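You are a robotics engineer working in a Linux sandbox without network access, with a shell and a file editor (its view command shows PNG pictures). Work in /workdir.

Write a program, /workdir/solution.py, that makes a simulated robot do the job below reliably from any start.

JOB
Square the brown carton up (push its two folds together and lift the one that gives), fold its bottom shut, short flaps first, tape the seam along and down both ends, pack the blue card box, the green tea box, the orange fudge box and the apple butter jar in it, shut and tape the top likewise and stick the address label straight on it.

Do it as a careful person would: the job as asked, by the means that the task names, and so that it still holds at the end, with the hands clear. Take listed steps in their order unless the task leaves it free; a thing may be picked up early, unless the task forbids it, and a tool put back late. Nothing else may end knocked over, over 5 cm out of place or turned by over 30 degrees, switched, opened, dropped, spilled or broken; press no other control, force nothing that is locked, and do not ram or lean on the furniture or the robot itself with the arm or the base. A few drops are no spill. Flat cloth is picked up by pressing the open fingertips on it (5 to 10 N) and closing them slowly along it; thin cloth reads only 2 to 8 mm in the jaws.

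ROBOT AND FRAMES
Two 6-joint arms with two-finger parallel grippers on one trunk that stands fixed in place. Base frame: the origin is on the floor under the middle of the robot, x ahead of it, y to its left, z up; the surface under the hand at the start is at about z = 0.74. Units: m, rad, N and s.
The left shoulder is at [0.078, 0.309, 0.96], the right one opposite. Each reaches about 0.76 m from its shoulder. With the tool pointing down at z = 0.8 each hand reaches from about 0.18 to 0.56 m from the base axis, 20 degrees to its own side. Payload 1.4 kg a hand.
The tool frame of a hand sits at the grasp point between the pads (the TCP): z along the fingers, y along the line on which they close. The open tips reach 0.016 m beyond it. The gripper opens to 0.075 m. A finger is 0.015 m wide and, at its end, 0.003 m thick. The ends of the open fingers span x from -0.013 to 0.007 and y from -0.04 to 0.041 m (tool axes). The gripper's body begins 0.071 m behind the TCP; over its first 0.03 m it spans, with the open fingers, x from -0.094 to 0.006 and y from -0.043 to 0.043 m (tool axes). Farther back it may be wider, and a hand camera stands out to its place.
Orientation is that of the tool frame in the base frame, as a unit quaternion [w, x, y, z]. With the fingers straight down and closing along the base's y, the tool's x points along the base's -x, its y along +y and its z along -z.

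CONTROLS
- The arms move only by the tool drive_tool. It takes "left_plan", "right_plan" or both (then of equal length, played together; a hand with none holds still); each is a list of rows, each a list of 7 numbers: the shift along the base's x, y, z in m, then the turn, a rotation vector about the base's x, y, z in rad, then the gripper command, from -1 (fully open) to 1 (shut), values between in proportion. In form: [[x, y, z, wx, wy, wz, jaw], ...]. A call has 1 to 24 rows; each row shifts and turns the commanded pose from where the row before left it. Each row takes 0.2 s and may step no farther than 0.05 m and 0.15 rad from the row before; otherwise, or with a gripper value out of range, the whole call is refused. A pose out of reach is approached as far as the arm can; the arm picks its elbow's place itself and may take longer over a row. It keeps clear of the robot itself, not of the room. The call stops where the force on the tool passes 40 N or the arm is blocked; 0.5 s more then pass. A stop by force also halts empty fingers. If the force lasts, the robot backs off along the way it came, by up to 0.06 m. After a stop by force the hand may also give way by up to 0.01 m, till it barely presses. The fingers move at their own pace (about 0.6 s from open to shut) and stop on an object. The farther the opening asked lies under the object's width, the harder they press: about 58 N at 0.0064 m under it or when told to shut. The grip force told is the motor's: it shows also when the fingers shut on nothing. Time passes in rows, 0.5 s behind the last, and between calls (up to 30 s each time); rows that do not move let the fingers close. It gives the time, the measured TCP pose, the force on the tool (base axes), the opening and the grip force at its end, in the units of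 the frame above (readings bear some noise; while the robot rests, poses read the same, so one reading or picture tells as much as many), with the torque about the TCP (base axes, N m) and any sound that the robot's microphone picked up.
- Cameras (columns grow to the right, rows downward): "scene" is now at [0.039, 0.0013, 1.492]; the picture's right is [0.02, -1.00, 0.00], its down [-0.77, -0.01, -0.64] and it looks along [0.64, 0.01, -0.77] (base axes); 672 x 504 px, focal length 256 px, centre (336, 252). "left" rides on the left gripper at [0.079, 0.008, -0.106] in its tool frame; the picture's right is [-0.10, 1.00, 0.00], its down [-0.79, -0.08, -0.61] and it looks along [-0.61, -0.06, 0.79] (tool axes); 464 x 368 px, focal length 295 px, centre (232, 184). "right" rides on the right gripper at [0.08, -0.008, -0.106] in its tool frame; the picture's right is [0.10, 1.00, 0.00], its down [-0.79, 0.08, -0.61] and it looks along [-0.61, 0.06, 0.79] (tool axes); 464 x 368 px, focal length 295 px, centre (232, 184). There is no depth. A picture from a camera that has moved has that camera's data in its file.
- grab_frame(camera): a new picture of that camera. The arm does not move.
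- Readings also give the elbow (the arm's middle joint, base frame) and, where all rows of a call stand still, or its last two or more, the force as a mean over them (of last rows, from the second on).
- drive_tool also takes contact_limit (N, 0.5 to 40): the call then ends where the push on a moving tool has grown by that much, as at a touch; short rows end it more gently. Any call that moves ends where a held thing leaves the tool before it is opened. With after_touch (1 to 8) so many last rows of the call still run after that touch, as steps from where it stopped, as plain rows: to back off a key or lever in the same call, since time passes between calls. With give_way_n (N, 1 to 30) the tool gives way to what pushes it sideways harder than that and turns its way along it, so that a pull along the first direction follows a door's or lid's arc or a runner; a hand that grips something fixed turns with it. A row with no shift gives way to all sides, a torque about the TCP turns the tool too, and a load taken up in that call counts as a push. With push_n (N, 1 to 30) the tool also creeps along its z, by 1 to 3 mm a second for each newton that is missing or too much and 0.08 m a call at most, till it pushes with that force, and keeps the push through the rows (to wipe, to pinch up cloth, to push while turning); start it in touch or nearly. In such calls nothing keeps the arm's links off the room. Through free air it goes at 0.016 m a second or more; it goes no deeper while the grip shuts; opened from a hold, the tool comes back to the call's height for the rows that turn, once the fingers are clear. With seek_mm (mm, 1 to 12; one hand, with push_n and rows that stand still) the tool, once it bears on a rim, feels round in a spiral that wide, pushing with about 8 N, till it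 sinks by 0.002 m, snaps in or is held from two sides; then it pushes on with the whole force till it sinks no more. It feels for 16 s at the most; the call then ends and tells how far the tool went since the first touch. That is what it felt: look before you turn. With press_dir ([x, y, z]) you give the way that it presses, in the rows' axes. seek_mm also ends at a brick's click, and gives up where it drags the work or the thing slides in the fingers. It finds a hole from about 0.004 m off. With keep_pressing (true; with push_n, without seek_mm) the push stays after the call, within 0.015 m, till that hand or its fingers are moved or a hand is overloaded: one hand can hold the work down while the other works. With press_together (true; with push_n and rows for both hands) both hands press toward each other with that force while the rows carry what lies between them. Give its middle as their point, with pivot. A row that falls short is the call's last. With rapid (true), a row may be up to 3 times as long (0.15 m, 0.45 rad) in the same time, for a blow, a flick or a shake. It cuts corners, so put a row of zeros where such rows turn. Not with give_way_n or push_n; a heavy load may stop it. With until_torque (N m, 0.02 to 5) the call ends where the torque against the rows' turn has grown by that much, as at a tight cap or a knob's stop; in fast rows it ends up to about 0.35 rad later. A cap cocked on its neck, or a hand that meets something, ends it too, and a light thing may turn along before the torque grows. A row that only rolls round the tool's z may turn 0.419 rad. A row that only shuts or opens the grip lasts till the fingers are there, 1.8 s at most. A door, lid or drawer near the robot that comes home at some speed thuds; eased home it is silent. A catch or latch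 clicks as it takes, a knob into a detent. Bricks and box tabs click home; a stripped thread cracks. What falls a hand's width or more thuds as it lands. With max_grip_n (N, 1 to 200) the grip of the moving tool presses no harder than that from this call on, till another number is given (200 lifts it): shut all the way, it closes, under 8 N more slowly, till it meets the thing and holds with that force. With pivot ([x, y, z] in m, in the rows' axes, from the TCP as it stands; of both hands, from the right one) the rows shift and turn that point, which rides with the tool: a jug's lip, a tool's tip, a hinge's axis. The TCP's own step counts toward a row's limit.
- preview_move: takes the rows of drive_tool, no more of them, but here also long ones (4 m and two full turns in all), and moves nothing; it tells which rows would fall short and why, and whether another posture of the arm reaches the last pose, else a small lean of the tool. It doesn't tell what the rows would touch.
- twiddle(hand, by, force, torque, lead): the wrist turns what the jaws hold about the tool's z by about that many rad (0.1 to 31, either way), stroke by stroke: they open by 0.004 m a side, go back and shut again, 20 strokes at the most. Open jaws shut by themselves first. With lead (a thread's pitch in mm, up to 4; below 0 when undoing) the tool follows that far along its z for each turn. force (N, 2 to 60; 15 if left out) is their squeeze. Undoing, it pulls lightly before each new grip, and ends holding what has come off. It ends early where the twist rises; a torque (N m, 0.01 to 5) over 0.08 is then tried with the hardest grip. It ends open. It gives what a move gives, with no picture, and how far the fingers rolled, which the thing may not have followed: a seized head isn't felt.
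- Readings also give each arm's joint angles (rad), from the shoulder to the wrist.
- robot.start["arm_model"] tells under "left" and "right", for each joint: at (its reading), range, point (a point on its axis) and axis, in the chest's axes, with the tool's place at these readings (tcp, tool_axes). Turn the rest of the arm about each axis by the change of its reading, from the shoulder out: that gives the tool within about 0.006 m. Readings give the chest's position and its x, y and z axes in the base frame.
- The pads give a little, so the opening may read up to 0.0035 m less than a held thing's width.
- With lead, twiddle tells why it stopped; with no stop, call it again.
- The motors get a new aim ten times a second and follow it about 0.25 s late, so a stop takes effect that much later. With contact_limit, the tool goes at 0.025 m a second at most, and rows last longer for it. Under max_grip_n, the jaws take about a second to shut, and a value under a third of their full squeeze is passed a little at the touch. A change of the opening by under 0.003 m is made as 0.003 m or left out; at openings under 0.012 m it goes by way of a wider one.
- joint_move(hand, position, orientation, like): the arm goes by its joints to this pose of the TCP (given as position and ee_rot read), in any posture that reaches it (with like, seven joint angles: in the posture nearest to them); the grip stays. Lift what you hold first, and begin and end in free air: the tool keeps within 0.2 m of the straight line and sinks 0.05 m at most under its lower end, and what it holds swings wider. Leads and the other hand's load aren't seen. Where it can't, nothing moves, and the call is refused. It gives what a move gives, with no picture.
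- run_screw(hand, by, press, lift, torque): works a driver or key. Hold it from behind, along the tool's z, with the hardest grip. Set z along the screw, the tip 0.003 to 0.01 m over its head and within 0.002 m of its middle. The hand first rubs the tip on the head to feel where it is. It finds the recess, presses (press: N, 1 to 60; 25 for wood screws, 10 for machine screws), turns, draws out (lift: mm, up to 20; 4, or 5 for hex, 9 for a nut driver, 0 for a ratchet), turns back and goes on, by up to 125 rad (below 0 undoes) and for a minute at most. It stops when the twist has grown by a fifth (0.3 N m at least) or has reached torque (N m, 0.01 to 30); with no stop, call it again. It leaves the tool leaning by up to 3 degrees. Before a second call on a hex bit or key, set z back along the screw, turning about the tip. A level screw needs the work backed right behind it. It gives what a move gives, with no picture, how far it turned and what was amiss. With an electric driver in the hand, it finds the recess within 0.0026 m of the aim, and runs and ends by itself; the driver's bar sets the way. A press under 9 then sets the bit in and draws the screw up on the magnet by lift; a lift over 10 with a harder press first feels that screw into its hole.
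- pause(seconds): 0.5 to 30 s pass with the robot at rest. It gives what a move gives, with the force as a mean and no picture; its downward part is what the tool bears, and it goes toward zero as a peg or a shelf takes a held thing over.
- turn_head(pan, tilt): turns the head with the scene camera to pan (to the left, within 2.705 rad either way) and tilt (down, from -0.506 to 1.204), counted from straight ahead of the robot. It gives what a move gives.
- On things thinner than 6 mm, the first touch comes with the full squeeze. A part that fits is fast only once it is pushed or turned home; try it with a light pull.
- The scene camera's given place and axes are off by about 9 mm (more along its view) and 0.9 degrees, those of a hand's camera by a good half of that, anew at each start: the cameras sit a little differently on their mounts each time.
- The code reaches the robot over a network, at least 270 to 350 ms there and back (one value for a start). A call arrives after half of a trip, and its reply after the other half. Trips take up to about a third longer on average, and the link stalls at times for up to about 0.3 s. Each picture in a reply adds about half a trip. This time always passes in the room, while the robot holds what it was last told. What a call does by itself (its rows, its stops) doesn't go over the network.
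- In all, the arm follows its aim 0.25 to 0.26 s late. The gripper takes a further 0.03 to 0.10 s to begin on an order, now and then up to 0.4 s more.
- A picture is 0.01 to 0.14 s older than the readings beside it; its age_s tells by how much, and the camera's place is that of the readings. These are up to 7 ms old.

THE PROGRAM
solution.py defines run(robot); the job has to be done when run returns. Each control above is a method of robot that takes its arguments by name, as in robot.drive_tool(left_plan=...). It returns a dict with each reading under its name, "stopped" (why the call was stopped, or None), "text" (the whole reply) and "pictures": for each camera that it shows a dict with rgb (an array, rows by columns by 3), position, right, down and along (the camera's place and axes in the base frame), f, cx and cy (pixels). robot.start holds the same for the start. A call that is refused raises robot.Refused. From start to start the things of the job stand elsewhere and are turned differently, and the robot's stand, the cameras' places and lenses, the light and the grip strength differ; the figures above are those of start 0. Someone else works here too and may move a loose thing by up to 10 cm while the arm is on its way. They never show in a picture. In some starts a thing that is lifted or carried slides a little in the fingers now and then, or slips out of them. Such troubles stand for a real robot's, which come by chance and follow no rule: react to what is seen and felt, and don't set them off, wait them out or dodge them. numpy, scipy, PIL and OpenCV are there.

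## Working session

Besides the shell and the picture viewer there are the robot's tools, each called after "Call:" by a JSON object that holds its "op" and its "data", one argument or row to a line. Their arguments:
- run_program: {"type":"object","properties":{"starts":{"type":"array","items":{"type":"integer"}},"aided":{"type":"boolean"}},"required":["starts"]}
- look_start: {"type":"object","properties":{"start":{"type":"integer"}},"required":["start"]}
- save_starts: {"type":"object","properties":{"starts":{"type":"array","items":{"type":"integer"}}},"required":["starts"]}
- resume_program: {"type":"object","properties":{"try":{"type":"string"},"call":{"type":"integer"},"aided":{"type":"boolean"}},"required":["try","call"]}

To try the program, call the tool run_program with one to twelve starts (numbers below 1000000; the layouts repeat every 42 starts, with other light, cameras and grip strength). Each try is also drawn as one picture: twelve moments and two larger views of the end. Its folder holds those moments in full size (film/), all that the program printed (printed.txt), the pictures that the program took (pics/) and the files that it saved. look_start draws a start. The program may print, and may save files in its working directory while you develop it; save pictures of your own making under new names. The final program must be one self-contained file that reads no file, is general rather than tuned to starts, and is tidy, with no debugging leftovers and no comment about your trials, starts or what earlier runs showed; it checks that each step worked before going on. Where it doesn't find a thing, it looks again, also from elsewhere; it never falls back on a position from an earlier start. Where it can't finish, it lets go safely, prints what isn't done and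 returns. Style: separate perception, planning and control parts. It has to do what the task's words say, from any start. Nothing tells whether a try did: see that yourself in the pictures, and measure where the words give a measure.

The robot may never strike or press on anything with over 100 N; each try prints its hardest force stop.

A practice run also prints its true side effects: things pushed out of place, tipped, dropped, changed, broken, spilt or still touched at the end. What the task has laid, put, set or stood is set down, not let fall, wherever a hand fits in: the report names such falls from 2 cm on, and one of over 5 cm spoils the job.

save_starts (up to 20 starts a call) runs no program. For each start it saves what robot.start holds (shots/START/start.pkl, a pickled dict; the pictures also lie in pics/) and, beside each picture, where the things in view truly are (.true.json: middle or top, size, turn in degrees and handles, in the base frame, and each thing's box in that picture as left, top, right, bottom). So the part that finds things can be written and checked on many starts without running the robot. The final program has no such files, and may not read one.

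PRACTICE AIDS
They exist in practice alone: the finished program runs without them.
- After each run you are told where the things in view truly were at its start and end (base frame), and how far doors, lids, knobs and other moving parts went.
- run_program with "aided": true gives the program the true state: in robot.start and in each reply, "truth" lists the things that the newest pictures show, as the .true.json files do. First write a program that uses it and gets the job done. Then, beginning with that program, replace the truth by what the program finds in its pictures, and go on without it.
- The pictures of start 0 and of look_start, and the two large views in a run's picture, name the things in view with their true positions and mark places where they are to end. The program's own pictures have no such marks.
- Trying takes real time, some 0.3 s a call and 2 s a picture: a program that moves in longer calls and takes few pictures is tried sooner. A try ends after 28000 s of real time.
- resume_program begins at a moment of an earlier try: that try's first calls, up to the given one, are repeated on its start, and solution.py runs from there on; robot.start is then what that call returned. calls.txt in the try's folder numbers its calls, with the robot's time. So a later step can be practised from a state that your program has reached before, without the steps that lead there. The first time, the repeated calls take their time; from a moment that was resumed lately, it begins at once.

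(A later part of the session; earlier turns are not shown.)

View /workdir/v/a.png

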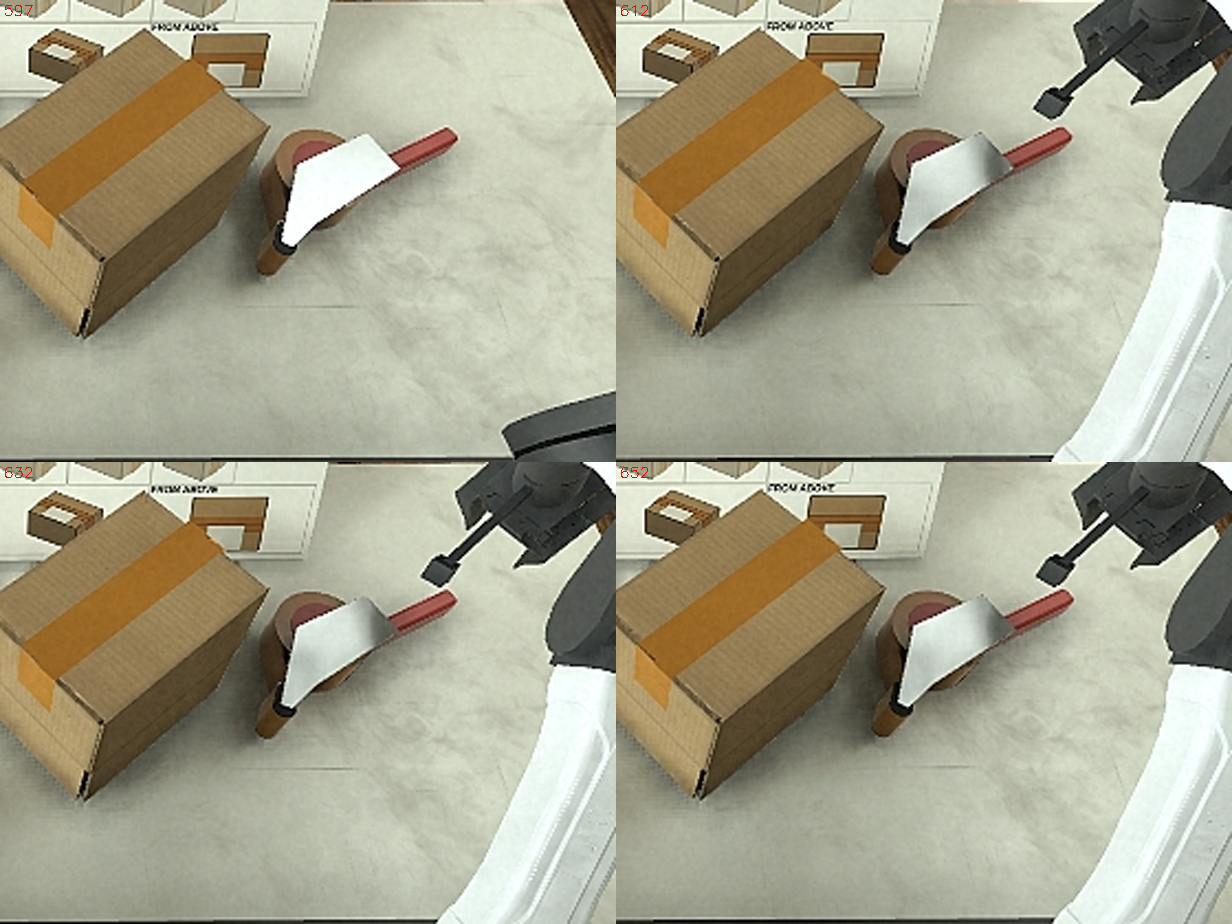

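```bash
cd /workdir && python - <<'E'
import json
from core import *
np.set_printoptions(precision=3)
p=json.load(open('runs/118_start357/pics/597_scene.json')); k=Camera.of(p)
px=lambda q:(np.array(q,float)+.5)/2.2-.5+(340,140)
P=k.ground(px([(283,238),(298,163),(363,134),(400,168),(348,193),(318,214),(295,249),(285,243),(313,158)]),TABLE_Z+.06)
H=k.ground(px([(396,160),(452,131)]),TABLE_Z+.045); yaw=heading(H[0]-H[1]); F=Frame.level(*P[7,:2],yaw); print(P[7],yaw)
print(F.local(P)*(1,-1,1)); print(F.local(H)*(1,-1,1))
E
sed -n 549,561p runs/118_start357/calls.txt
```

```text
[ 0.418 -0.314  0.8  ] 118.59808272922068
[[-0.002  0.006  0.06 ]
 [-0.082  0.075  0.06 ]
 [-0.176  0.072  0.06 ]
 [-0.179  0.015  0.06 ]
 [-0.104  0.017  0.06 ]
 [-0.056  0.011  0.06 ]
 [-0.005 -0.011  0.06 ]
 [ 0.    -0.     0.06 ]
 [-0.102  0.073  0.06 ]]
[[-0.197  0.03   0.045]
 [-0.287  0.03   0.045]]
549 1070.2 s drive_tool
550 1072.8 s drive_tool
551 1074.1 s drive_tool
552 1080.0 s drive_tool
553 1081.0 s drive_tool
554 1082.1 s drive_tool
555 1083.7 s drive_tool
556 1085.6 s drive_tool
557 1091.3 s drive_tool
558 1093.3 s drive_tool
559 1097.7 s drive_tool
560 1098.0 s grab_frame
561 1098.7 s grab_frame
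```

```bash
cd /workdir && md5sum solution.py solution_118.py && wc solution.py && ls && diff -rq src src_118
```

```text
0da2608531af139f05c92b53628b2f67  solution.py
0da2608531af139f05c92b53628b2f67  solution_118.py
  3109  16863 148523 solution.py
__pycache__
build.py
core.py
crop.py
cs.py
dv.py
e_cal.py
e_err.py
e_job.py
e_leaf.py
e_pack.py
e_prev.py
e_self.py
e_self2.py
e_self3.py
e_shift.py
e_survey.py
e_tmp.py
ed.py
gunoff.py
hm.py
hov.pkl
lay.py
layouts.pkl
lib.py
m1.txt
mock.py
mont.py
near.py
old
p0.txt
p1.py
p1.txt
pics
pl0.txt
pl1.txt
pl2.txt
pl_a.txt
pl_b.txt
places_a.txt
runs
s1.py
s2.py
s3.py
s4.py
sc.py
shots
sights.pkl
solution.py
solution_114.py
solution_117.py
solution_118.py
src
src_095
src_098
src_100
src_101
src_106
src_109
src_110
src_113
src_114
src_117
src_118
start0
t1.py
t_132.py
t_174.py
t_76.py
t_a.py
t_all.py
t_all2.py
t_amb.py
t_arc.py
t_arm.py
t_arms.py
t_b.py
t_b21.py
t_b22.py
t_bias.py
t_bias2.py
t_bias3.py
t_bias4.py
t_bias5.py
t_c.py
t_cal.py
t_cal2.py
t_cal3.py
t_cal4.py
t_cal5.py
t_cal6.py
t_call.py
t_cam.py
t_conf.py
t_conf2.py
t_cov.py
t_crop.py
t_cs.py
t_dead.py
t_down.py
t_drift.py
t_eq.py
t_err.py
t_fall.py
t_fe.py
t_fit.py
t_fj.py
t_fj2.py
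t_fj3.py
t_fold.py
t_fold2.py
t_fold3.py
t_gap.py
t_gap2.py
t_goods.py
t_gun.py
t_gun2.py
t_gunb.py
t_gunb2.py
t_held.py
t_hov.py
t_hov2.py
t_hov3.py
t_jar.py
t_l6.py
t_l6b.py
t_l6c.py
t_l6d.py
t_l6e.py
t_l6f.py
t_lab.py
t_lay.py
t_leaf.py
t_lee.py
t_load.py
t_map.py
t_map2.py
t_marg.py
t_marg2.py
t_meet.py
t_obj.py
t_pair.py
t_pass.py
t_per.py
t_pics.py
t_pin.py
t_places.py
t_pnp.py
t_press.py
t_rol2.py
t_roll.py
t_self.py
t_self2.py
t_self3.py
t_self4.py
t_sh.py
t_sh2.py
t_shf.py
t_short.py
t_slips.py
t_snd.py
t_snd2.py
t_sq.py
t_sq2.py
t_sq3.py
t_sqmap.py
t_st.py
t_stage.py
t_stow.py
t_surv2.py
t_survey.py
t_tape.py
t_taped.py
t_taped2.py
t_things.py
t_tip.py
t_tmp.py
t_tmp2.py
t_white.py
tmp_m.py
tp.py
tr.py
trc.py
v
vis.py
why.py
```

Call:
{"op": "run_program", "data": {
  "starts": [331,332,333,334,335,336,337,338,339,340,341,384]
}}

```text
start 331: the program ran to its end; ended at 1822 s after 889 calls; force stops 0; side effects: none; picture: runs/119_start331/film.png
truly, at the start (base frame, m): blue card box middle [0.328, 0.029, 0.75], turned -52.0 degrees; brown carton inside top [0.312, -0.229, 0.823], turned -70.0 degrees; green tea box middle [0.39, 0.223, 0.759], turned -176.0 degrees; orange fudge box middle [0.429, 0.137, 0.755], turned 164.0 degrees; apple butter jar middle [0.448, 0.015, 0.764], turned 122.0 degrees; address label middle [0.533, 0.162, 0.815], turned -96.0 degrees; brown carton left bottom flap middle [0.261, -0.215, 0.748], turned to 0.0 degrees (shut 90.0, open 0.0); brown carton left wall middle [0.343, -0.185, 0.748], turned to 2.0 degrees (shut 90.0, open 0.0); brown carton front bottom flap middle [0.268, -0.244, 0.742], turned to 0.0 degrees (shut 90.0, open 0.0); brown carton back bottom flap middle [0.322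, -0.395, 0.751], turned to 0.0 degrees (shut 90.0, open 0.0); brown carton left top flap middle [0.425, -0.155, 0.748], turned to 0.0 degrees (shut 90.0, open 0.0); brown carton back wall middle [0.408, -0.364, 0.751], turned to 178.0 degrees (shut 90.0, open 0.0); brown carton front top flap middle [0.439, -0.182, 0.742], turned to 0.0 degrees (shut 90.0, open 0.0); brown carton back top flap middle [0.494, -0.332, 0.751], turned to 0.0 degrees (shut 90.0, open 0.0); label feeder middle [0.559, 0.16, 0.777], turned -96.0 degrees; leaflet middle [0.723, -0.323, 0.873], turned -93.0 degrees
truly, at the end (base frame, m): apple butter jar middle [0.503, -0.079, 0.791], turned -139.0 degrees; address label middle [0.448, -0.119, 0.845], turned -140.0 degrees; red tape gun middle [0.412, -0.607, 0.769], turned 22.0 degrees
truly, parts that move: brown carton left bottom flap turns from 90 (shut) to 0 (open) degrees: 0 at the start, 0 to 112.2 on the way, 89.7 at the end; brown carton left wall turns from 90 (shut) to 0 (open) degrees: 2 at the start, 2 to 135 on the way, 88.5 at the end; brown carton front bottom flap turns from 90 (shut) to 0 (open) degrees: 0 at the start, -3.5 to 91 on the way, 90 at the end; brown carton back bottom flap turns from 90 (shut) to 0 (open) degrees: 0 at the start, -2.1 to 90.3 on the way, 90 at the end; brown carton left top flap turns from 90 (shut) to 0 (open) degrees: 0 at the start, -1.5 to 101.3 on the way, 89.9 at the end; brown carton back wall turns from 90 (shut) to 0 (open) degrees: 178 at the start, 45 to 178 on the way, 91.5 at the end; brown carton front top flap turns from 90 (shut) to 0 (open) degrees: 0 at the start, -2.1 to 90.3 on the way, 90.2 at the end; brown carton back top flap turns from 90 (shut) to 0 (open) degrees: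 0 at the start, -2.5 to 90.4 on the way, 90.2 at the end
The carton is packed, taped and labelled.

start 332: the program ran to its end; ended at 1946 s after 976 calls; force stops 0; side effects: none; picture: runs/119_start332/film.png
truly, at the start (base frame, m): blue card box middle [0.368, 0.051, 0.75], turned -157.0 degrees; brown carton inside top [0.457, -0.141, 0.823], turned -103.0 degrees; green tea box middle [0.469, 0.179, 0.759], turned -91.0 degrees; orange fudge box middle [0.506, 0.055, 0.755], turned -4.0 degrees; apple butter jar middle [0.659, -0.012, 0.764], turned -146.0 degrees; address label middle [0.647, 0.106, 0.815], turned -66.0 degrees; brown carton front bottom flap middle [0.412, -0.13, 0.742], turned to 0.0 degrees (shut 90.0, open 0.0); brown carton left bottom flap middle [0.422, -0.102, 0.748], turned to 0.0 degrees (shut 90.0, open 0.0); brown carton back bottom flap middle [0.376, -0.286, 0.751], turned to 0.0 degrees (shut 90.0, open 0.0); brown carton left wall middle [0.507, -0.121, 0.748], turned to 2.0 degrees (shut 90.0, open 0.0); brown carton back wall middle [0.465, -0.306, 0.751], turned to 178.0 degrees (shut 90.0, open 0.0); brown carton left top flap middle [0.593, -0.141, 0.748], turned to 0.0 degrees (shut 90.0, open 0.0); brown carton front top flap middle [0.59, -0.171, 0.742], turned to 0.0 degrees (shut 90.0, open 0.0); brown carton back top flap middle [0.554, -0.327, 0.751], turned to 0.0 degrees (shut 90.0, open 0.0)
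truly, at the end (base frame, m): apple butter jar middle [0.495, -0.077, 0.791], turned 57.0 degrees; address label middle [0.492, -0.075, 0.845], turned -143.0 degrees
truly, parts that move: brown carton front bottom flap turns from 90 (shut) to 0 (open) degrees: 0 at the start, -1.2 to 91 on the way, 90 at the end; brown carton left bottom flap turns from 90 (shut) to 0 (open) degrees: 0 at the start, 0 to 113 on the way, 89.7 at the end; brown carton back bottom flap turns from 90 (shut) to 0 (open) degrees: 0 at the start, -2.1 to 90.3 on the way, 90 at the end; brown carton left wall turns from 90 (shut) to 0 (open) degrees: 2 at the start, 2 to 135 on the way, 88.7 at the end; brown carton back wall turns from 90 (shut) to 0 (open) degrees: 178 at the start, 45 to 178 on the way, 91.3 at the end; brown carton left top flap turns from 90 (shut) to 0 (open) degrees: 0 at the start, -1.6 to 106.8 on the way, 90 at the end; brown carton front top flap turns from 90 (shut) to 0 (open) degrees: 0 at the start, -2.1 to 90.3 on the way, 90.3 at the end; brown carton back top flap turns from 90 (shut) to 0 (open) degrees: 0 at the start, -1.5 to 90.7 on the way, 90.1 at the end
Trying to make room: stopped in row 4 (left hand): the held thing left the tool; the commanded pose is now the measured one.
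Trying to pack the blue card box: stopped in row 4 (right hand): the held thing left the tool; the commanded pose is now the measured one.
The carton is packed, taped and labelled.

start 333: the program ran to its end; ended at 1783 s after 894 calls; force stops 0; side effects: none; picture: runs/119_start333/film.png
truly, at the start (base frame, m): brown carton middle [0.42, -0.12, 0.742], turned -90.0 degrees; blue card box middle [0.431, 0.102, 0.75], turned -94.0 degrees; brown carton inside top [0.375, -0.12, 0.823], turned -90.0 degrees; green tea box middle [0.389, 0.196, 0.759], turned -10.0 degrees; orange fudge box middle [0.404, 0.286, 0.755], turned 135.0 degrees; apple butter jar middle [0.591, -0.025, 0.764], turned -81.0 degrees; address label middle [0.565, 0.14, 0.815], turned -90.0 degrees; brown carton front bottom flap middle [0.329, -0.12, 0.742], turned to 0.0 degrees (shut 90.0, open 0.0); brown carton left bottom flap middle [0.333, -0.09, 0.748], turned to 0.0 degrees (shut 90.0, open 0.0); brown carton back bottom flap middle [0.329, -0.28, 0.751], turned to 0.0 degrees (shut 90.0, open 0.0); brown carton left wall middle [0.42, -0.09, 0.748], turned to 2.0 degrees (shut 90.0, open 0.0); brown carton back wall middle [0.42, -0.28, 0.751], turned to 178.0 degrees (shut 90.0, open 0.0); brown carton front top flap middle [0.511, -0.12, 0.742], turned to 0.0 degrees (shut 90.0, open 0.0); brown carton left top flap middle [0.507, -0.09, 0.748], turned to 0.0 degrees (shut 90.0, open 0.0); brown carton back top flap middle [0.511, -0.28, 0.751], turned to 0.0 degrees (shut 90.0, open 0.0); label feeder middle [0.591, 0.14, 0.777], turned -90.0 degrees
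truly, at the end (base frame, m): apple butter jar middle [0.504, -0.092, 0.791], turned 19.0 degrees; address label middle [0.445, -0.117, 0.845], turned -144.0 degrees
truly, parts that move: brown carton front bottom flap turns from 90 (shut) to 0 (open) degrees: 0 at the start, -0.1 to 91 on the way, 90 at the end; brown carton left bottom flap turns from 90 (shut) to 0 (open) degrees: 0 at the start, 0 to 114.5 on the way, 89.7 at the end; brown carton back bottom flap turns from 90 (shut) to 0 (open) degrees: 0 at the start, -2.1 to 90.3 on the way, 90 at the end; brown carton left wall turns from 90 (shut) to 0 (open) degrees: 2 at the start, 2 to 135 on the way, 88.2 at the end; brown carton back wall turns from 90 (shut) to 0 (open) degrees: 178 at the start, 45 to 178 on the way, 91.8 at the end; brown carton front top flap turns from 90 (shut) to 0 (open) degrees: 0 at the start, -2 to 90.3 on the way, 90.2 at the end; brown carton left top flap turns from 90 (shut) to 0 (open) degrees: 0 at the start, -2 to 106.8 on the way, 89.9 at the end; brown carton back top flap turns from 90 (shut) to 0 (open) degrees: 0 at the start, -1.5 to 90.5 on the way, 90.2 at the end
The carton is packed, taped and labelled.

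start 334: the program ran to its end; ended at 1731 s after 866 calls; force stops 0; side effects: none; picture: runs/119_start334/film.png
truly, at the start (base frame, m): brown carton middle [0.369, -0.182, 0.742], turned -87.0 degrees; blue card box middle [0.308, 0.025, 0.75], turned -135.0 degrees; brown carton inside top [0.325, -0.185, 0.823], turned -87.0 degrees; green tea box middle [0.296, 0.237, 0.759], turned -145.0 degrees; orange fudge box middle [0.445, 0.237, 0.755], turned -52.0 degrees; apple butter jar middle [0.412, 0.08, 0.764], turned 49.0 degrees; address label middle [0.532, 0.059, 0.815], turned -67.0 degrees; brown carton left wall middle [0.368, -0.152, 0.748], turned to 2.0 degrees (shut 90.0, open 0.0); brown carton left bottom flap middle [0.28, -0.157, 0.748], turned to 0.0 degrees (shut 90.0, open 0.0); brown carton front bottom flap middle [0.278, -0.187, 0.742], turned to 0.0 degrees (shut 90.0, open 0.0); brown carton left top flap middle [0.455, -0.148, 0.748], turned to 0.0 degrees (shut 90.0, open 0.0); brown carton front top flap middle [0.46, -0.177, 0.742], turned to 0.0 degrees (shut 90.0, open 0.0); brown carton back wall middle [0.378, -0.342, 0.751], turned to 178.0 degrees (shut 90.0, open 0.0); brown carton back bottom flap middle [0.287, -0.347, 0.751], turned to 0.0 degrees (shut 90.0, open 0.0); brown carton back top flap middle [0.469, -0.337, 0.751], turned to 0.0 degrees (shut 90.0, open 0.0); label feeder middle [0.556, 0.069, 0.777], turned -67.0 degrees
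truly, at the end (base frame, m): brown carton middle [0.533, -0.078, 0.792], turned -50.0 degrees; orange fudge box middle [0.435, -0.138, 0.799], turned 129.0 degrees; apple butter jar middle [0.495, -0.105, 0.791], turned -168.0 degrees; address label middle [0.489, -0.101, 0.845], turned -142.0 degrees; red tape gun middle [0.419, -0.561, 0.769], turned -4.0 degrees
truly, parts that move: brown carton left wall turns from 90 (shut) to 0 (open) degrees: 2 at the start, 2 to 135 on the way, 90.9 at the end; brown carton left bottom flap turns from 90 (shut) to 0 (open) degrees: 0 at the start, 0 to 114.8 on the way, 89.7 at the end; brown carton front bottom flap turns from 90 (shut) to 0 (open) degrees: 0 at the start, -0.1 to 90.6 on the way, 90 at the end; brown carton left top flap turns from 90 (shut) to 0 (open) degrees: 0 at the start, -1.5 to 106.8 on the way, 89.9 at the end; brown carton front top flap turns from 90 (shut) to 0 (open) degrees: 0 at the start, -2.8 to 90.3 on the way, 90.2 at the end; brown carton back wall turns from 90 (shut) to 0 (open) degrees: 178 at the start, 45 to 178 on the way, 89.1 at the end; brown carton back bottom flap turns from 90 (shut) to 0 (open) degrees: 0 at the start, -2.4 to 90.3 on the way, 90 at the end; brown carton back top flap turns from 90 (shut) to 0 (open) degrees: 0 at the start, -1.5 to 91 on the way, 90.2 at the end
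Trying to pack the green tea box: the green tea box seems to have been moved.
The carton is packed, taped and labelled.

start 335: the program ran to its end; ended at 1817 s after 901 calls; force stops 0; side effects: none; picture: runs/119_start335/film.png
truly, at the start (base frame, m): blue card box middle [0.326, -0.007, 0.75], turned -173.0 degrees; brown carton inside top [0.371, -0.262, 0.823], turned -76.0 degrees; green tea box middle [0.372, 0.12, 0.759], turned 117.0 degrees; orange fudge box middle [0.463, -0.002, 0.755], turned -133.0 degrees; apple butter jar middle [0.612, 0.161, 0.764], turned 105.0 degrees; address label middle [0.58, -0.002, 0.815], turned -80.0 degrees; brown carton left bottom flap middle [0.322, -0.243, 0.748], turned to 0.0 degrees (shut 90.0, open 0.0); brown carton front bottom flap middle [0.326, -0.274, 0.742], turned to 0.0 degrees (shut 90.0, open 0.0); brown carton left wall middle [0.407, -0.222, 0.748], turned to 2.0 degrees (shut 90.0, open 0.0); brown carton left top flap middle [0.492, -0.201, 0.748], turned to 0.0 degrees (shut 90.0, open 0.0); brown carton back bottom flap middle [0.365, -0.429, 0.751], turned to 0.0 degrees (shut 90.0, open 0.0); brown carton front top flap middle [0.503, -0.229, 0.742], turned to 0.0 degrees (shut 90.0, open 0.0); brown carton back wall middle [0.454, -0.406, 0.751], turned to 178.0 degrees (shut 90.0, open 0.0); brown carton back top flap middle [0.542, -0.384, 0.751], turned to 0.0 degrees (shut 90.0, open 0.0); label feeder middle [0.605, 0.002, 0.777], turned -80.0 degrees
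truly, at the end (base frame, m): apple butter jar middle [0.486, -0.11, 0.791], turned 1.0 degrees; address label middle [0.488, -0.115, 0.845], turned -143.0 degrees
truly, parts that move: brown carton left bottom flap turns from 90 (shut) to 0 (open) degrees: 0 at the start, 0 to 113.3 on the way, 89.7 at the end; brown carton front bottom flap turns from 90 (shut) to 0 (open) degrees: 0 at the start, -0.2 to 91.1 on the way, 90 at the end; brown carton left wall turns from 90 (shut) to 0 (open) degrees: 2 at the start, 2 to 135 on the way, 89.4 at the end; brown carton left top flap turns from 90 (shut) to 0 (open) degrees: 0 at the start, -1.9 to 106.8 on the way, 89.9 at the end; brown carton back bottom flap turns from 90 (shut) to 0 (open) degrees: 0 at the start, -2.2 to 90.3 on the way, 90 at the end; brown carton front top flap turns from 90 (shut) to 0 (open) degrees: 0 at the start, -2.9 to 90.3 on the way, 90.2 at the end; brown carton back wall turns from 90 (shut) to 0 (open) degrees: 178 at the start, 45 to 178 on the way, 90.6 at the end; brown carton back top flap turns from 90 (shut) to 0 (open) degrees: 0 at the start, -1.5 to 90.9 on the way, 90.2 at the end
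Trying to pack the orange fudge box: stopped in row 4 (left hand): the held thing left the tool; the commanded pose is now the measured one.
The carton is packed, taped and labelled.

start 336: the program ran to its end; ended at 1876 s after 935 calls; force stops 0; side effects: none; picture: runs/119_start336/film.png
truly, at the start (base frame, m): blue card box middle [0.436, -0.005, 0.75], turned 36.0 degrees; brown carton inside top [0.443, -0.213, 0.823], turned -97.0 degrees; green tea box middle [0.46, 0.165, 0.759], turned 30.0 degrees; orange fudge box middle [0.564, 0.06, 0.755], turned -81.0 degrees; apple butter jar middle [0.575, 0.272, 0.764], turned -55.0 degrees; address label middle [0.712, 0.038, 0.815], turned -98.0 degrees; brown carton left bottom flap middle [0.404, -0.178, 0.748], turned to 0.0 degrees (shut 90.0, open 0.0); brown carton front bottom flap middle [0.397, -0.207, 0.742], turned to 0.0 degrees (shut 90.0, open 0.0); brown carton back bottom flap middle [0.376, -0.365, 0.751], turned to 0.0 degrees (shut 90.0, open 0.0); brown carton left wall middle [0.491, -0.189, 0.748], turned to 2.0 degrees (shut 90.0, open 0.0); brown carton back wall middle [0.467, -0.377, 0.751], turned to 178.0 degrees (shut 90.0, open 0.0); brown carton left top flap middle [0.578, -0.2, 0.748], turned to 0.0 degrees (shut 90.0, open 0.0); brown carton front top flap middle [0.578, -0.23, 0.742], turned to 0.0 degrees (shut 90.0, open 0.0); brown carton back top flap middle [0.557, -0.389, 0.751], turned to 0.0 degrees (shut 90.0, open 0.0)
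truly, at the end (base frame, m): brown carton middle [0.538, -0.062, 0.792], turned -52.0 degrees; apple butter jar middle [0.492, -0.083, 0.791], turned -97.0 degrees; address label middle [0.443, -0.124, 0.845], turned -144.0 degrees
truly, parts that move: brown carton left bottom flap turns from 90 (shut) to 0 (open) degrees: 0 at the start, 0 to 114.2 on the way, 89.7 at the end; brown carton front bottom flap turns from 90 (shut) to 0 (open) degrees: 0 at the start, -0.1 to 91 on the way, 90 at the end; brown carton back bottom flap turns from 90 (shut) to 0 (open) degrees: 0 at the start, -2.3 to 90.3 on the way, 90 at the end; brown carton left wall turns from 90 (shut) to 0 (open) degrees: 2 at the start, 2 to 135 on the way, 89.9 at the end; brown carton back wall turns from 90 (shut) to 0 (open) degrees: 178 at the start, 45 to 178 on the way, 90.1 at the end; brown carton left top flap turns from 90 (shut) to 0 (open) degrees: 0 at the start, -1.5 to 106.7 on the way, 89.9 at the end; brown carton front top flap turns from 90 (shut) to 0 (open) degrees: 0 at the start, -2.1 to 90.3 on the way, 90.2 at the end; brown carton back top flap turns from 90 (shut) to 0 (open) degrees: 0 at the start, -1.5 to 90.7 on the way, 90.2 at the end
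Trying to pack the green tea box: a finger has landed on the green tea box.
Trying to pack the orange fudge box: the orange fudge box seems to have been moved.
Trying to pack the apple butter jar: the apple butter jar seems to have been moved.
The carton is packed, taped and labelled.

start 337: the program ran to its end; ended at 1812 s after 909 calls; force stops 0; side effects: none; picture: runs/119_start337/film.png
truly, at the start (base frame, m): blue card box middle [0.244, 0.107, 0.75], turned -179.0 degrees; brown carton inside top [0.325, -0.12, 0.823], turned -90.0 degrees; green tea box middle [0.381, 0.152, 0.759], turned -2.0 degrees; orange fudge box middle [0.44, 0.25, 0.755], turned 19.0 degrees; apple butter jar middle [0.415, 0.077, 0.764], turned -105.0 degrees; address label middle [0.515, 0.14, 0.815], turned -90.0 degrees; brown carton left bottom flap middle [0.283, -0.09, 0.748], turned to 0.0 degrees (shut 90.0, open 0.0); brown carton front bottom flap middle [0.279, -0.12, 0.742], turned to 0.0 degrees (shut 90.0, open 0.0); brown carton left wall middle [0.37, -0.09, 0.748], turned to 2.0 degrees (shut 90.0, open 0.0); brown carton back bottom flap middle [0.279, -0.28, 0.751], turned to 0.0 degrees (shut 90.0, open 0.0); brown carton back wall middle [0.37, -0.28, 0.751], turned to 178.0 degrees (shut 90.0, open 0.0); brown carton left top flap middle [0.457, -0.09, 0.748], turned to 0.0 degrees (shut 90.0, open 0.0); brown carton front top flap middle [0.461, -0.12, 0.742], turned to 0.0 degrees (shut 90.0, open 0.0); brown carton back top flap middle [0.461, -0.28, 0.751], turned to 0.0 degrees (shut 90.0, open 0.0); label feeder middle [0.541, 0.14, 0.777], turned -90.0 degrees; leaflet middle [0.709, -0.22, 0.873], turned -90.0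 degrees
truly, at the end (base frame, m): apple butter jar middle [0.496, -0.08, 0.791], turned 63.0 degrees; address label middle [0.44, -0.117, 0.845], turned -139.0 degrees; red tape gun middle [0.384, -0.536, 0.769], turned 9.0 degrees
truly, parts that move: brown carton left bottom flap turns from 90 (shut) to 0 (open) degrees: 0 at the start, 0 to 114.2 on the way, 89.7 at the end; brown carton front bottom flap turns from 90 (shut) to 0 (open) degrees: 0 at the start, -1 to 91.1 on the way, 90 at the end; brown carton left wall turns from 90 (shut) to 0 (open) degrees: 2 at the start, 2 to 135 on the way, 89.1 at the end; brown carton back bottom flap turns from 90 (shut) to 0 (open) degrees: 0 at the start, -2 to 90.3 on the way, 90 at the end; brown carton back wall turns from 90 (shut) to 0 (open) degrees: 178 at the start, 45 to 178 on the way, 90.9 at the end; brown carton left top flap turns from 90 (shut) to 0 (open) degrees: 0 at the start, -2 to 106.8 on the way, 89.9 at the end; brown carton front top flap turns from 90 (shut) to 0 (open) degrees: 0 at the start, -2.1 to 90.3 on the way, 90.2 at the end; brown carton back top flap turns from 90 (shut) to 0 (open) degrees: 0 at the start, -1.5 to 90.5 on the way, 90.2 at the end
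The carton is packed, taped and labelled.

start 338: the program ran to its end; ended at 1801 s after 890 calls; force stops 0; side effects: none; picture: runs/119_start338/film.png
truly, at the start (base frame, m): blue card box middle [0.394, 0.15, 0.75], turned 123.0 degrees; brown carton inside top [0.421, -0.137, 0.823], turned -97.0 degrees; green tea box middle [0.422, 0.303, 0.759], turned 22.0 degrees; orange fudge box middle [0.514, 0.112, 0.755], turned -155.0 degrees; apple butter jar middle [0.563, 0.23, 0.764], turned 166.0 degrees; address label middle [0.672, 0.128, 0.815], turned -122.0 degrees; brown carton left bottom flap middle [0.382, -0.102, 0.748], turned to 0.0 degrees (shut 90.0, open 0.0); brown carton front bottom flap middle [0.375, -0.131, 0.742], turned to 0.0 degrees (shut 90.0, open 0.0); brown carton back bottom flap middle [0.354, -0.29, 0.751], turned to 0.0 degrees (shut 90.0, open 0.0); brown carton left wall middle [0.469, -0.113, 0.748], turned to 2.0 degrees (shut 90.0, open 0.0); brown carton back wall middle [0.445, -0.301, 0.751], turned to 178.0 degrees (shut 90.0, open 0.0); brown carton left top flap middle [0.556, -0.124, 0.748], turned to 0.0 degrees (shut 90.0, open 0.0); brown carton front top flap middle [0.556, -0.154, 0.742], turned to 0.0 degrees (shut 90.0, open 0.0); brown carton back top flap middle [0.535, -0.313, 0.751], turned to 0.0 degrees (shut 90.0, open 0.0)
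truly, at the end (base frame, m): apple butter jar middle [0.475, -0.057, 0.791], turned -27.0 degrees; address label middle [0.465, -0.059, 0.845], turned -139.0 degrees
truly, parts that move: brown carton left bottom flap turns from 90 (shut) to 0 (open) degrees: 0 at the start, 0 to 113.8 on the way, 89.7 at the end; brown carton front bottom flap turns from 90 (shut) to 0 (open) degrees: 0 at the start, -0.1 to 91.2 on the way, 90 at the end; brown carton back bottom flap turns from 90 (shut) to 0 (open) degrees: 0 at the start, -2.1 to 90.3 on the way, 90 at the end; brown carton left wall turns from 90 (shut) to 0 (open) degrees: 2 at the start, 2 to 135 on the way, 88.9 at the end; brown carton back wall turns from 90 (shut) to 0 (open) degrees: 178 at the start, 45 to 178 on the way, 91.1 at the end; brown carton left top flap turns from 90 (shut) to 0 (open) degrees: 0 at the start, -3.2 to 106.9 on the way, 89.9 at the end; brown carton front top flap turns from 90 (shut) to 0 (open) degrees: 0 at the start, -2.1 to 90.3 on the way, 90.2 at the end; brown carton back top flap turns from 90 (shut) to 0 (open) degrees: 0 at the start, -1.4 to 90.6 on the way, 90.2 at the end
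Trying to pack the blue card box: the blue card box is not in the jaws as it should be.
The carton is packed, taped and labelled.

start 339: the program ran to its end; ended at 1740 s after 896 calls; force stops 0; side effects: none; picture: runs/119_start339/film.png
truly, at the start (base frame, m): brown carton middle [0.475, -0.194, 0.742], turned -79.0 degrees; blue card box middle [0.364, -0.001, 0.75], turned 37.0 degrees; brown carton inside top [0.431, -0.203, 0.823], turned -79.0 degrees; green tea box middle [0.314, 0.116, 0.759], turned -23.0 degrees; orange fudge box middle [0.463, 0.196, 0.755], turned 121.0 degrees; apple butter jar middle [0.355, 0.218, 0.764], turned -108.0 degrees; address label middle [0.601, 0.063, 0.815], turned -120.0 degrees; brown carton left bottom flap middle [0.383, -0.182, 0.748], turned to 0.0 degrees (shut 90.0, open 0.0); brown carton front bottom flap middle [0.385, -0.212, 0.742], turned to 0.0 degrees (shut 90.0, open 0.0); brown carton left wall middle [0.469, -0.164, 0.748], turned to 2.0 degrees (shut 90.0, open 0.0); brown carton left top flap middle [0.555, -0.147, 0.748], turned to 0.0 degrees (shut 90.0, open 0.0); brown carton back bottom flap middle [0.417, -0.369, 0.751], turned to 0.0 degrees (shut 90.0, open 0.0); brown carton front top flap middle [0.564, -0.176, 0.742], turned to 0.0 degrees (shut 90.0, open 0.0); brown carton back wall middle [0.507, -0.351, 0.751], turned to 178.0 degrees (shut 90.0, open 0.0); brown carton back top flap middle [0.596, -0.333, 0.751], turned to 0.0 degrees (shut 90.0, open 0.0); label feeder middle [0.624, 0.05, 0.777], turned -120.0 degrees
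truly, at the end (base frame, m): apple butter jar middle [0.498, -0.081, 0.791], turned 44.0 degrees; address label middle [0.437, -0.119, 0.845], turned -142.0 degrees
truly, parts that move: brown carton left bottom flap turns from 90 (shut) to 0 (open) degrees: 0 at the start, 0 to 113 on the way, 89.7 at the end; brown carton front bottom flap turns from 90 (shut) to 0 (open) degrees: 0 at the start, -0.1 to 91.1 on the way, 90 at the end; brown carton left wall turns from 90 (shut) to 0 (open) degrees: 2 at the start, 2 to 135 on the way, 88.4 at the end; brown carton left top flap turns from 90 (shut) to 0 (open) degrees: 0 at the start, -1.5 to 106.9 on the way, 89.9 at the end; brown carton back bottom flap turns from 90 (shut) to 0 (open) degrees: 0 at the start, -2.5 to 90.3 on the way, 90 at the end; brown carton front top flap turns from 90 (shut) to 0 (open) degrees: 0 at the start, -2.1 to 90.3 on the way, 90.2 at the end; brown carton back wall turns from 90 (shut) to 0 (open) degrees: 178 at the start, 45 to 178 on the way, 91.6 at the end; brown carton back top flap turns from 90 (shut) to 0 (open) degrees: 0 at the start, -1.5 to 90.6 on the way, 90.2 at the end
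The carton is packed, taped and labelled.

start 340: the program ran to its end; ended at 1849 s after 920 calls; force stops 0; side effects: none; picture: runs/119_start340/film.png
truly, at the start (base frame, m): brown carton middle [0.47, -0.136, 0.742], turned -78.0 degrees; blue card box middle [0.323, 0.049, 0.75], turned 89.0 degrees; brown carton inside top [0.427, -0.145, 0.823], turned -78.0 degrees; green tea box middle [0.36, 0.28, 0.759], turned -124.0 degrees; orange fudge box middle [0.621, 0.199, 0.755], turned -133.0 degrees; apple butter jar middle [0.417, 0.053, 0.764], turned -8.0 degrees; address label middle [0.629, 0.071, 0.815], turned -84.0 degrees; brown carton left bottom flap middle [0.379, -0.125, 0.748], turned to 0.0 degrees (shut 90.0, open 0.0); brown carton front bottom flap middle [0.381, -0.155, 0.742], turned to 0.0 degrees (shut 90.0, open 0.0); brown carton left wall middle [0.464, -0.107, 0.748], turned to 2.0 degrees (shut 90.0, open 0.0); brown carton back bottom flap middle [0.414, -0.312, 0.751], turned to 0.0 degrees (shut 90.0, open 0.0); brown carton back wall middle [0.504, -0.292, 0.751], turned to 178.0 degrees (shut 90.0, open 0.0); brown carton left top flap middle [0.55, -0.088, 0.748], turned to 0.0 degrees (shut 90.0, open 0.0); brown carton front top flap middle [0.56, -0.117, 0.742], turned to 0.0 degrees (shut 90.0, open 0.0); label feeder middle [0.655, 0.073, 0.777], turned -84.0 degrees; brown carton back top flap middle [0.593, -0.273, 0.751], turned to 0.0 degrees (shut 90.0, open 0.0)
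truly, at the end (base frame, m): brown carton middle [0.524, -0.092, 0.792], turned -53.0 degrees; apple butter jar middle [0.486, -0.116, 0.791], turned 171.0 degrees; address label middle [0.479, -0.115, 0.845], turned -146.0 degrees
truly, parts that move: brown carton left bottom flap turns from 90 (shut) to 0 (open) degrees: 0 at the start, 0 to 112.8 on the way, 89.7 at the end; brown carton front bottom flap turns from 90 (shut) to 0 (open) degrees: 0 at the start, -1.2 to 90.7 on the way, 90 at the end; brown carton left wall turns from 90 (shut) to 0 (open) degrees: 2 at the start, 2 to 135 on the way, 89.5 at the end; brown carton back bottom flap turns from 90 (shut) to 0 (open) degrees: 0 at the start, -2.6 to 90.3 on the way, 90 at the end; brown carton back wall turns from 90 (shut) to 0 (open) degrees: 178 at the start, 45 to 178 on the way, 90.5 at the end; brown carton left top flap turns from 90 (shut) to 0 (open) degrees: 0 at the start, -2.8 to 106.8 on the way, 89.9 at the end; brown carton front top flap turns from 90 (shut) to 0 (open) degrees: 0 at the start, -2.1 to 90.3 on the way, 90.2 at the end; brown carton back top flap turns from 90 (shut) to 0 (open) degrees: 0 at the start, -2.9 to 91 on the way, 90.2 at the end
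Trying to pack the blue card box: the blue card box is not in the jaws as it should be.
The carton is packed, taped and labelled.

start 341: the program ran to its end; ended at 1719 s after 879 calls; force stops 0; side effects: none; picture: runs/119_start341/film.png
truly, at the start (base frame, m): brown carton middle [0.44, -0.116, 0.742], turned -107.0 degrees; blue card box middle [0.323, 0.121, 0.75], turned -119.0 degrees; brown carton inside top [0.398, -0.103, 0.823], turned -107.0 degrees; green tea box middle [0.377, 0.307, 0.759], turned 168.0 degrees; orange fudge box middle [0.481, 0.25, 0.755], turned -106.0 degrees; apple butter jar middle [0.423, 0.156, 0.764], turned 43.0 degrees; address label middle [0.622, 0.143, 0.815], turned -112.0 degrees; brown carton left bottom flap middle [0.366, -0.062, 0.748], turned to 0.0 degrees (shut 90.0, open 0.0); brown carton front bottom flap middle [0.353, -0.089, 0.742], turned to 0.0 degrees (shut 90.0, open 0.0); brown carton left wall middle [0.449, -0.088, 0.748], turned to 2.0 degrees (shut 90.0, open 0.0); brown carton back bottom flap middle [0.306, -0.242, 0.751], turned to 0.0 degrees (shut 90.0, open 0.0); brown carton back wall middle [0.393, -0.269, 0.751], turned to 178.0 degrees (shut 90.0, open 0.0); brown carton left top flap middle [0.533, -0.114, 0.748], turned to 0.0 degrees (shut 90.0, open 0.0); brown carton back top flap middle [0.48, -0.296, 0.751], turned to 0.0 degrees (shut 90.0, open 0.0); label feeder middle [0.646, 0.133, 0.777], turned -112.0 degrees
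truly, at the end (base frame, m): apple butter jar middle [0.496, -0.101, 0.791], turned -165.0 degrees; address label middle [0.436, -0.14, 0.845], turned -141.0 degrees
truly, parts that move: brown carton left bottom flap turns from 90 (shut) to 0 (open) degrees: 0 at the start, 0 to 113.9 on the way, 89.7 at the end; brown carton front bottom flap turns from 90 (shut) to 0 (open) degrees: 0 at the start, -0.1 to 90.5 on the way, 90 at the end; brown carton left wall turns from 90 (shut) to 0 (open) degrees: 2 at the start, 2 to 135 on the way, 90.4 at the end; brown carton back bottom flap turns from 90 (shut) to 0 (open) degrees: 0 at the start, -2.9 to 90.3 on the way, 90 at the end; brown carton back wall turns from 90 (shut) to 0 (open) degrees: 178 at the start, 45 to 178 on the way, 89.6 at the end; brown carton left top flap turns from 90 (shut) to 0 (open) degrees: 0 at the start, -2.1 to 106.8 on the way, 89.9 at the end; brown carton back top flap turns from 90 (shut) to 0 (open) degrees: 0 at the start, -1.5 to 91 on the way, 90.2 at the end; brown carton front top flap turns from 90 (shut) to 0 (open) degrees: 0 at the start, -2.1 to 90.3 on the way, 90.2 at the end
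The carton is packed, taped and labelled.

start 384: the program ran to its end; ended at 2798 s after 1460 calls; force stops 0; side effects: none; picture: runs/119_start384/film.png
truly, at the start (base frame, m): brown carton middle [0.42, -0.267, 0.742], turned -98.0 degrees; blue card box middle [0.307, -0.066, 0.75], turned 102.0 degrees; brown carton inside top [0.376, -0.261, 0.823], turned -98.0 degrees; green tea box middle [0.253, 0.177, 0.759], turned 96.0 degrees; orange fudge box middle [0.351, 0.217, 0.755], turned 136.0 degrees; apple butter jar middle [0.337, 0.037, 0.764], turned -178.0 degrees; address label middle [0.466, 0.014, 0.815], turned -90.0 degrees; brown carton left bottom flap middle [0.338, -0.226, 0.748], turned to 0.0 degrees (shut 90.0, open 0.0); brown carton front bottom flap middle [0.33, -0.255, 0.742], turned to 0.0 degrees (shut 90.0, open 0.0); label feeder middle [0.492, 0.014, 0.777], turned -90.0 degrees; brown carton left wall middle [0.424, -0.238, 0.748], turned to 2.0 degrees (shut 90.0, open 0.0); brown carton back bottom flap middle [0.308, -0.414, 0.751], turned to 0.0 degrees (shut 90.0, open 0.0); brown carton left top flap middle [0.511, -0.249, 0.748], turned to 0.0 degrees (shut 90.0, open 0.0); brown carton back wall middle [0.399, -0.426, 0.751], turned to 178.0 degrees (shut 90.0, open 0.0); brown carton back top flap middle [0.489, -0.438, 0.751], turned to 0.0 degrees (shut 90.0, open 0.0)
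truly, at the end (base frame, m): orange fudge box middle [0.407, -0.179, 0.8], turned 126.0 degrees; apple butter jar middle [0.481, -0.156, 0.791], turned -13.0 degrees; address label middle [0.475, -0.154, 0.845], turned -145.0 degrees
truly, parts that move: brown carton left bottom flap turns from 90 (shut) to 0 (open) degrees: 0 at the start, 0 to 114.8 on the way, 89.7 at the end; brown carton front bottom flap turns from 90 (shut) to 0 (open) degrees: 0 at the start, -2.3 to 91 on the way, 90 at the end; brown carton left wall turns from 90 (shut) to 0 (open) degrees: 2 at the start, 2 to 135 on the way, 88.8 at the end; brown carton back bottom flap turns from 90 (shut) to 0 (open) degrees: 0 at the start, -2.9 to 90.3 on the way, 90 at the end; brown carton left top flap turns from 90 (shut) to 0 (open) degrees: 0 at the start, -2.6 to 106.7 on the way, 89.9 at the end; brown carton back wall turns from 90 (shut) to 0 (open) degrees: 178 at the start, 45 to 178 on the way, 91.2 at the end; brown carton back top flap turns from 90 (shut) to 0 (open) degrees: 0 at the start, -1.5 to 90.7 on the way, 90.2 at the end; brown carton front top flap turns from 90 (shut) to 0 (open) degrees: 0 at the start, -3.6 to 90.3 on the way, 90.2 at the end
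Trying to square the carton: the carton is not square.
Trying to square the carton: the carton is not square.
Trying to square the carton: the carton is not square.
Trying to square the carton: the carton is not square.
Trying to square the carton: the carton is not square.
The carton is packed, taped and labelled.
```

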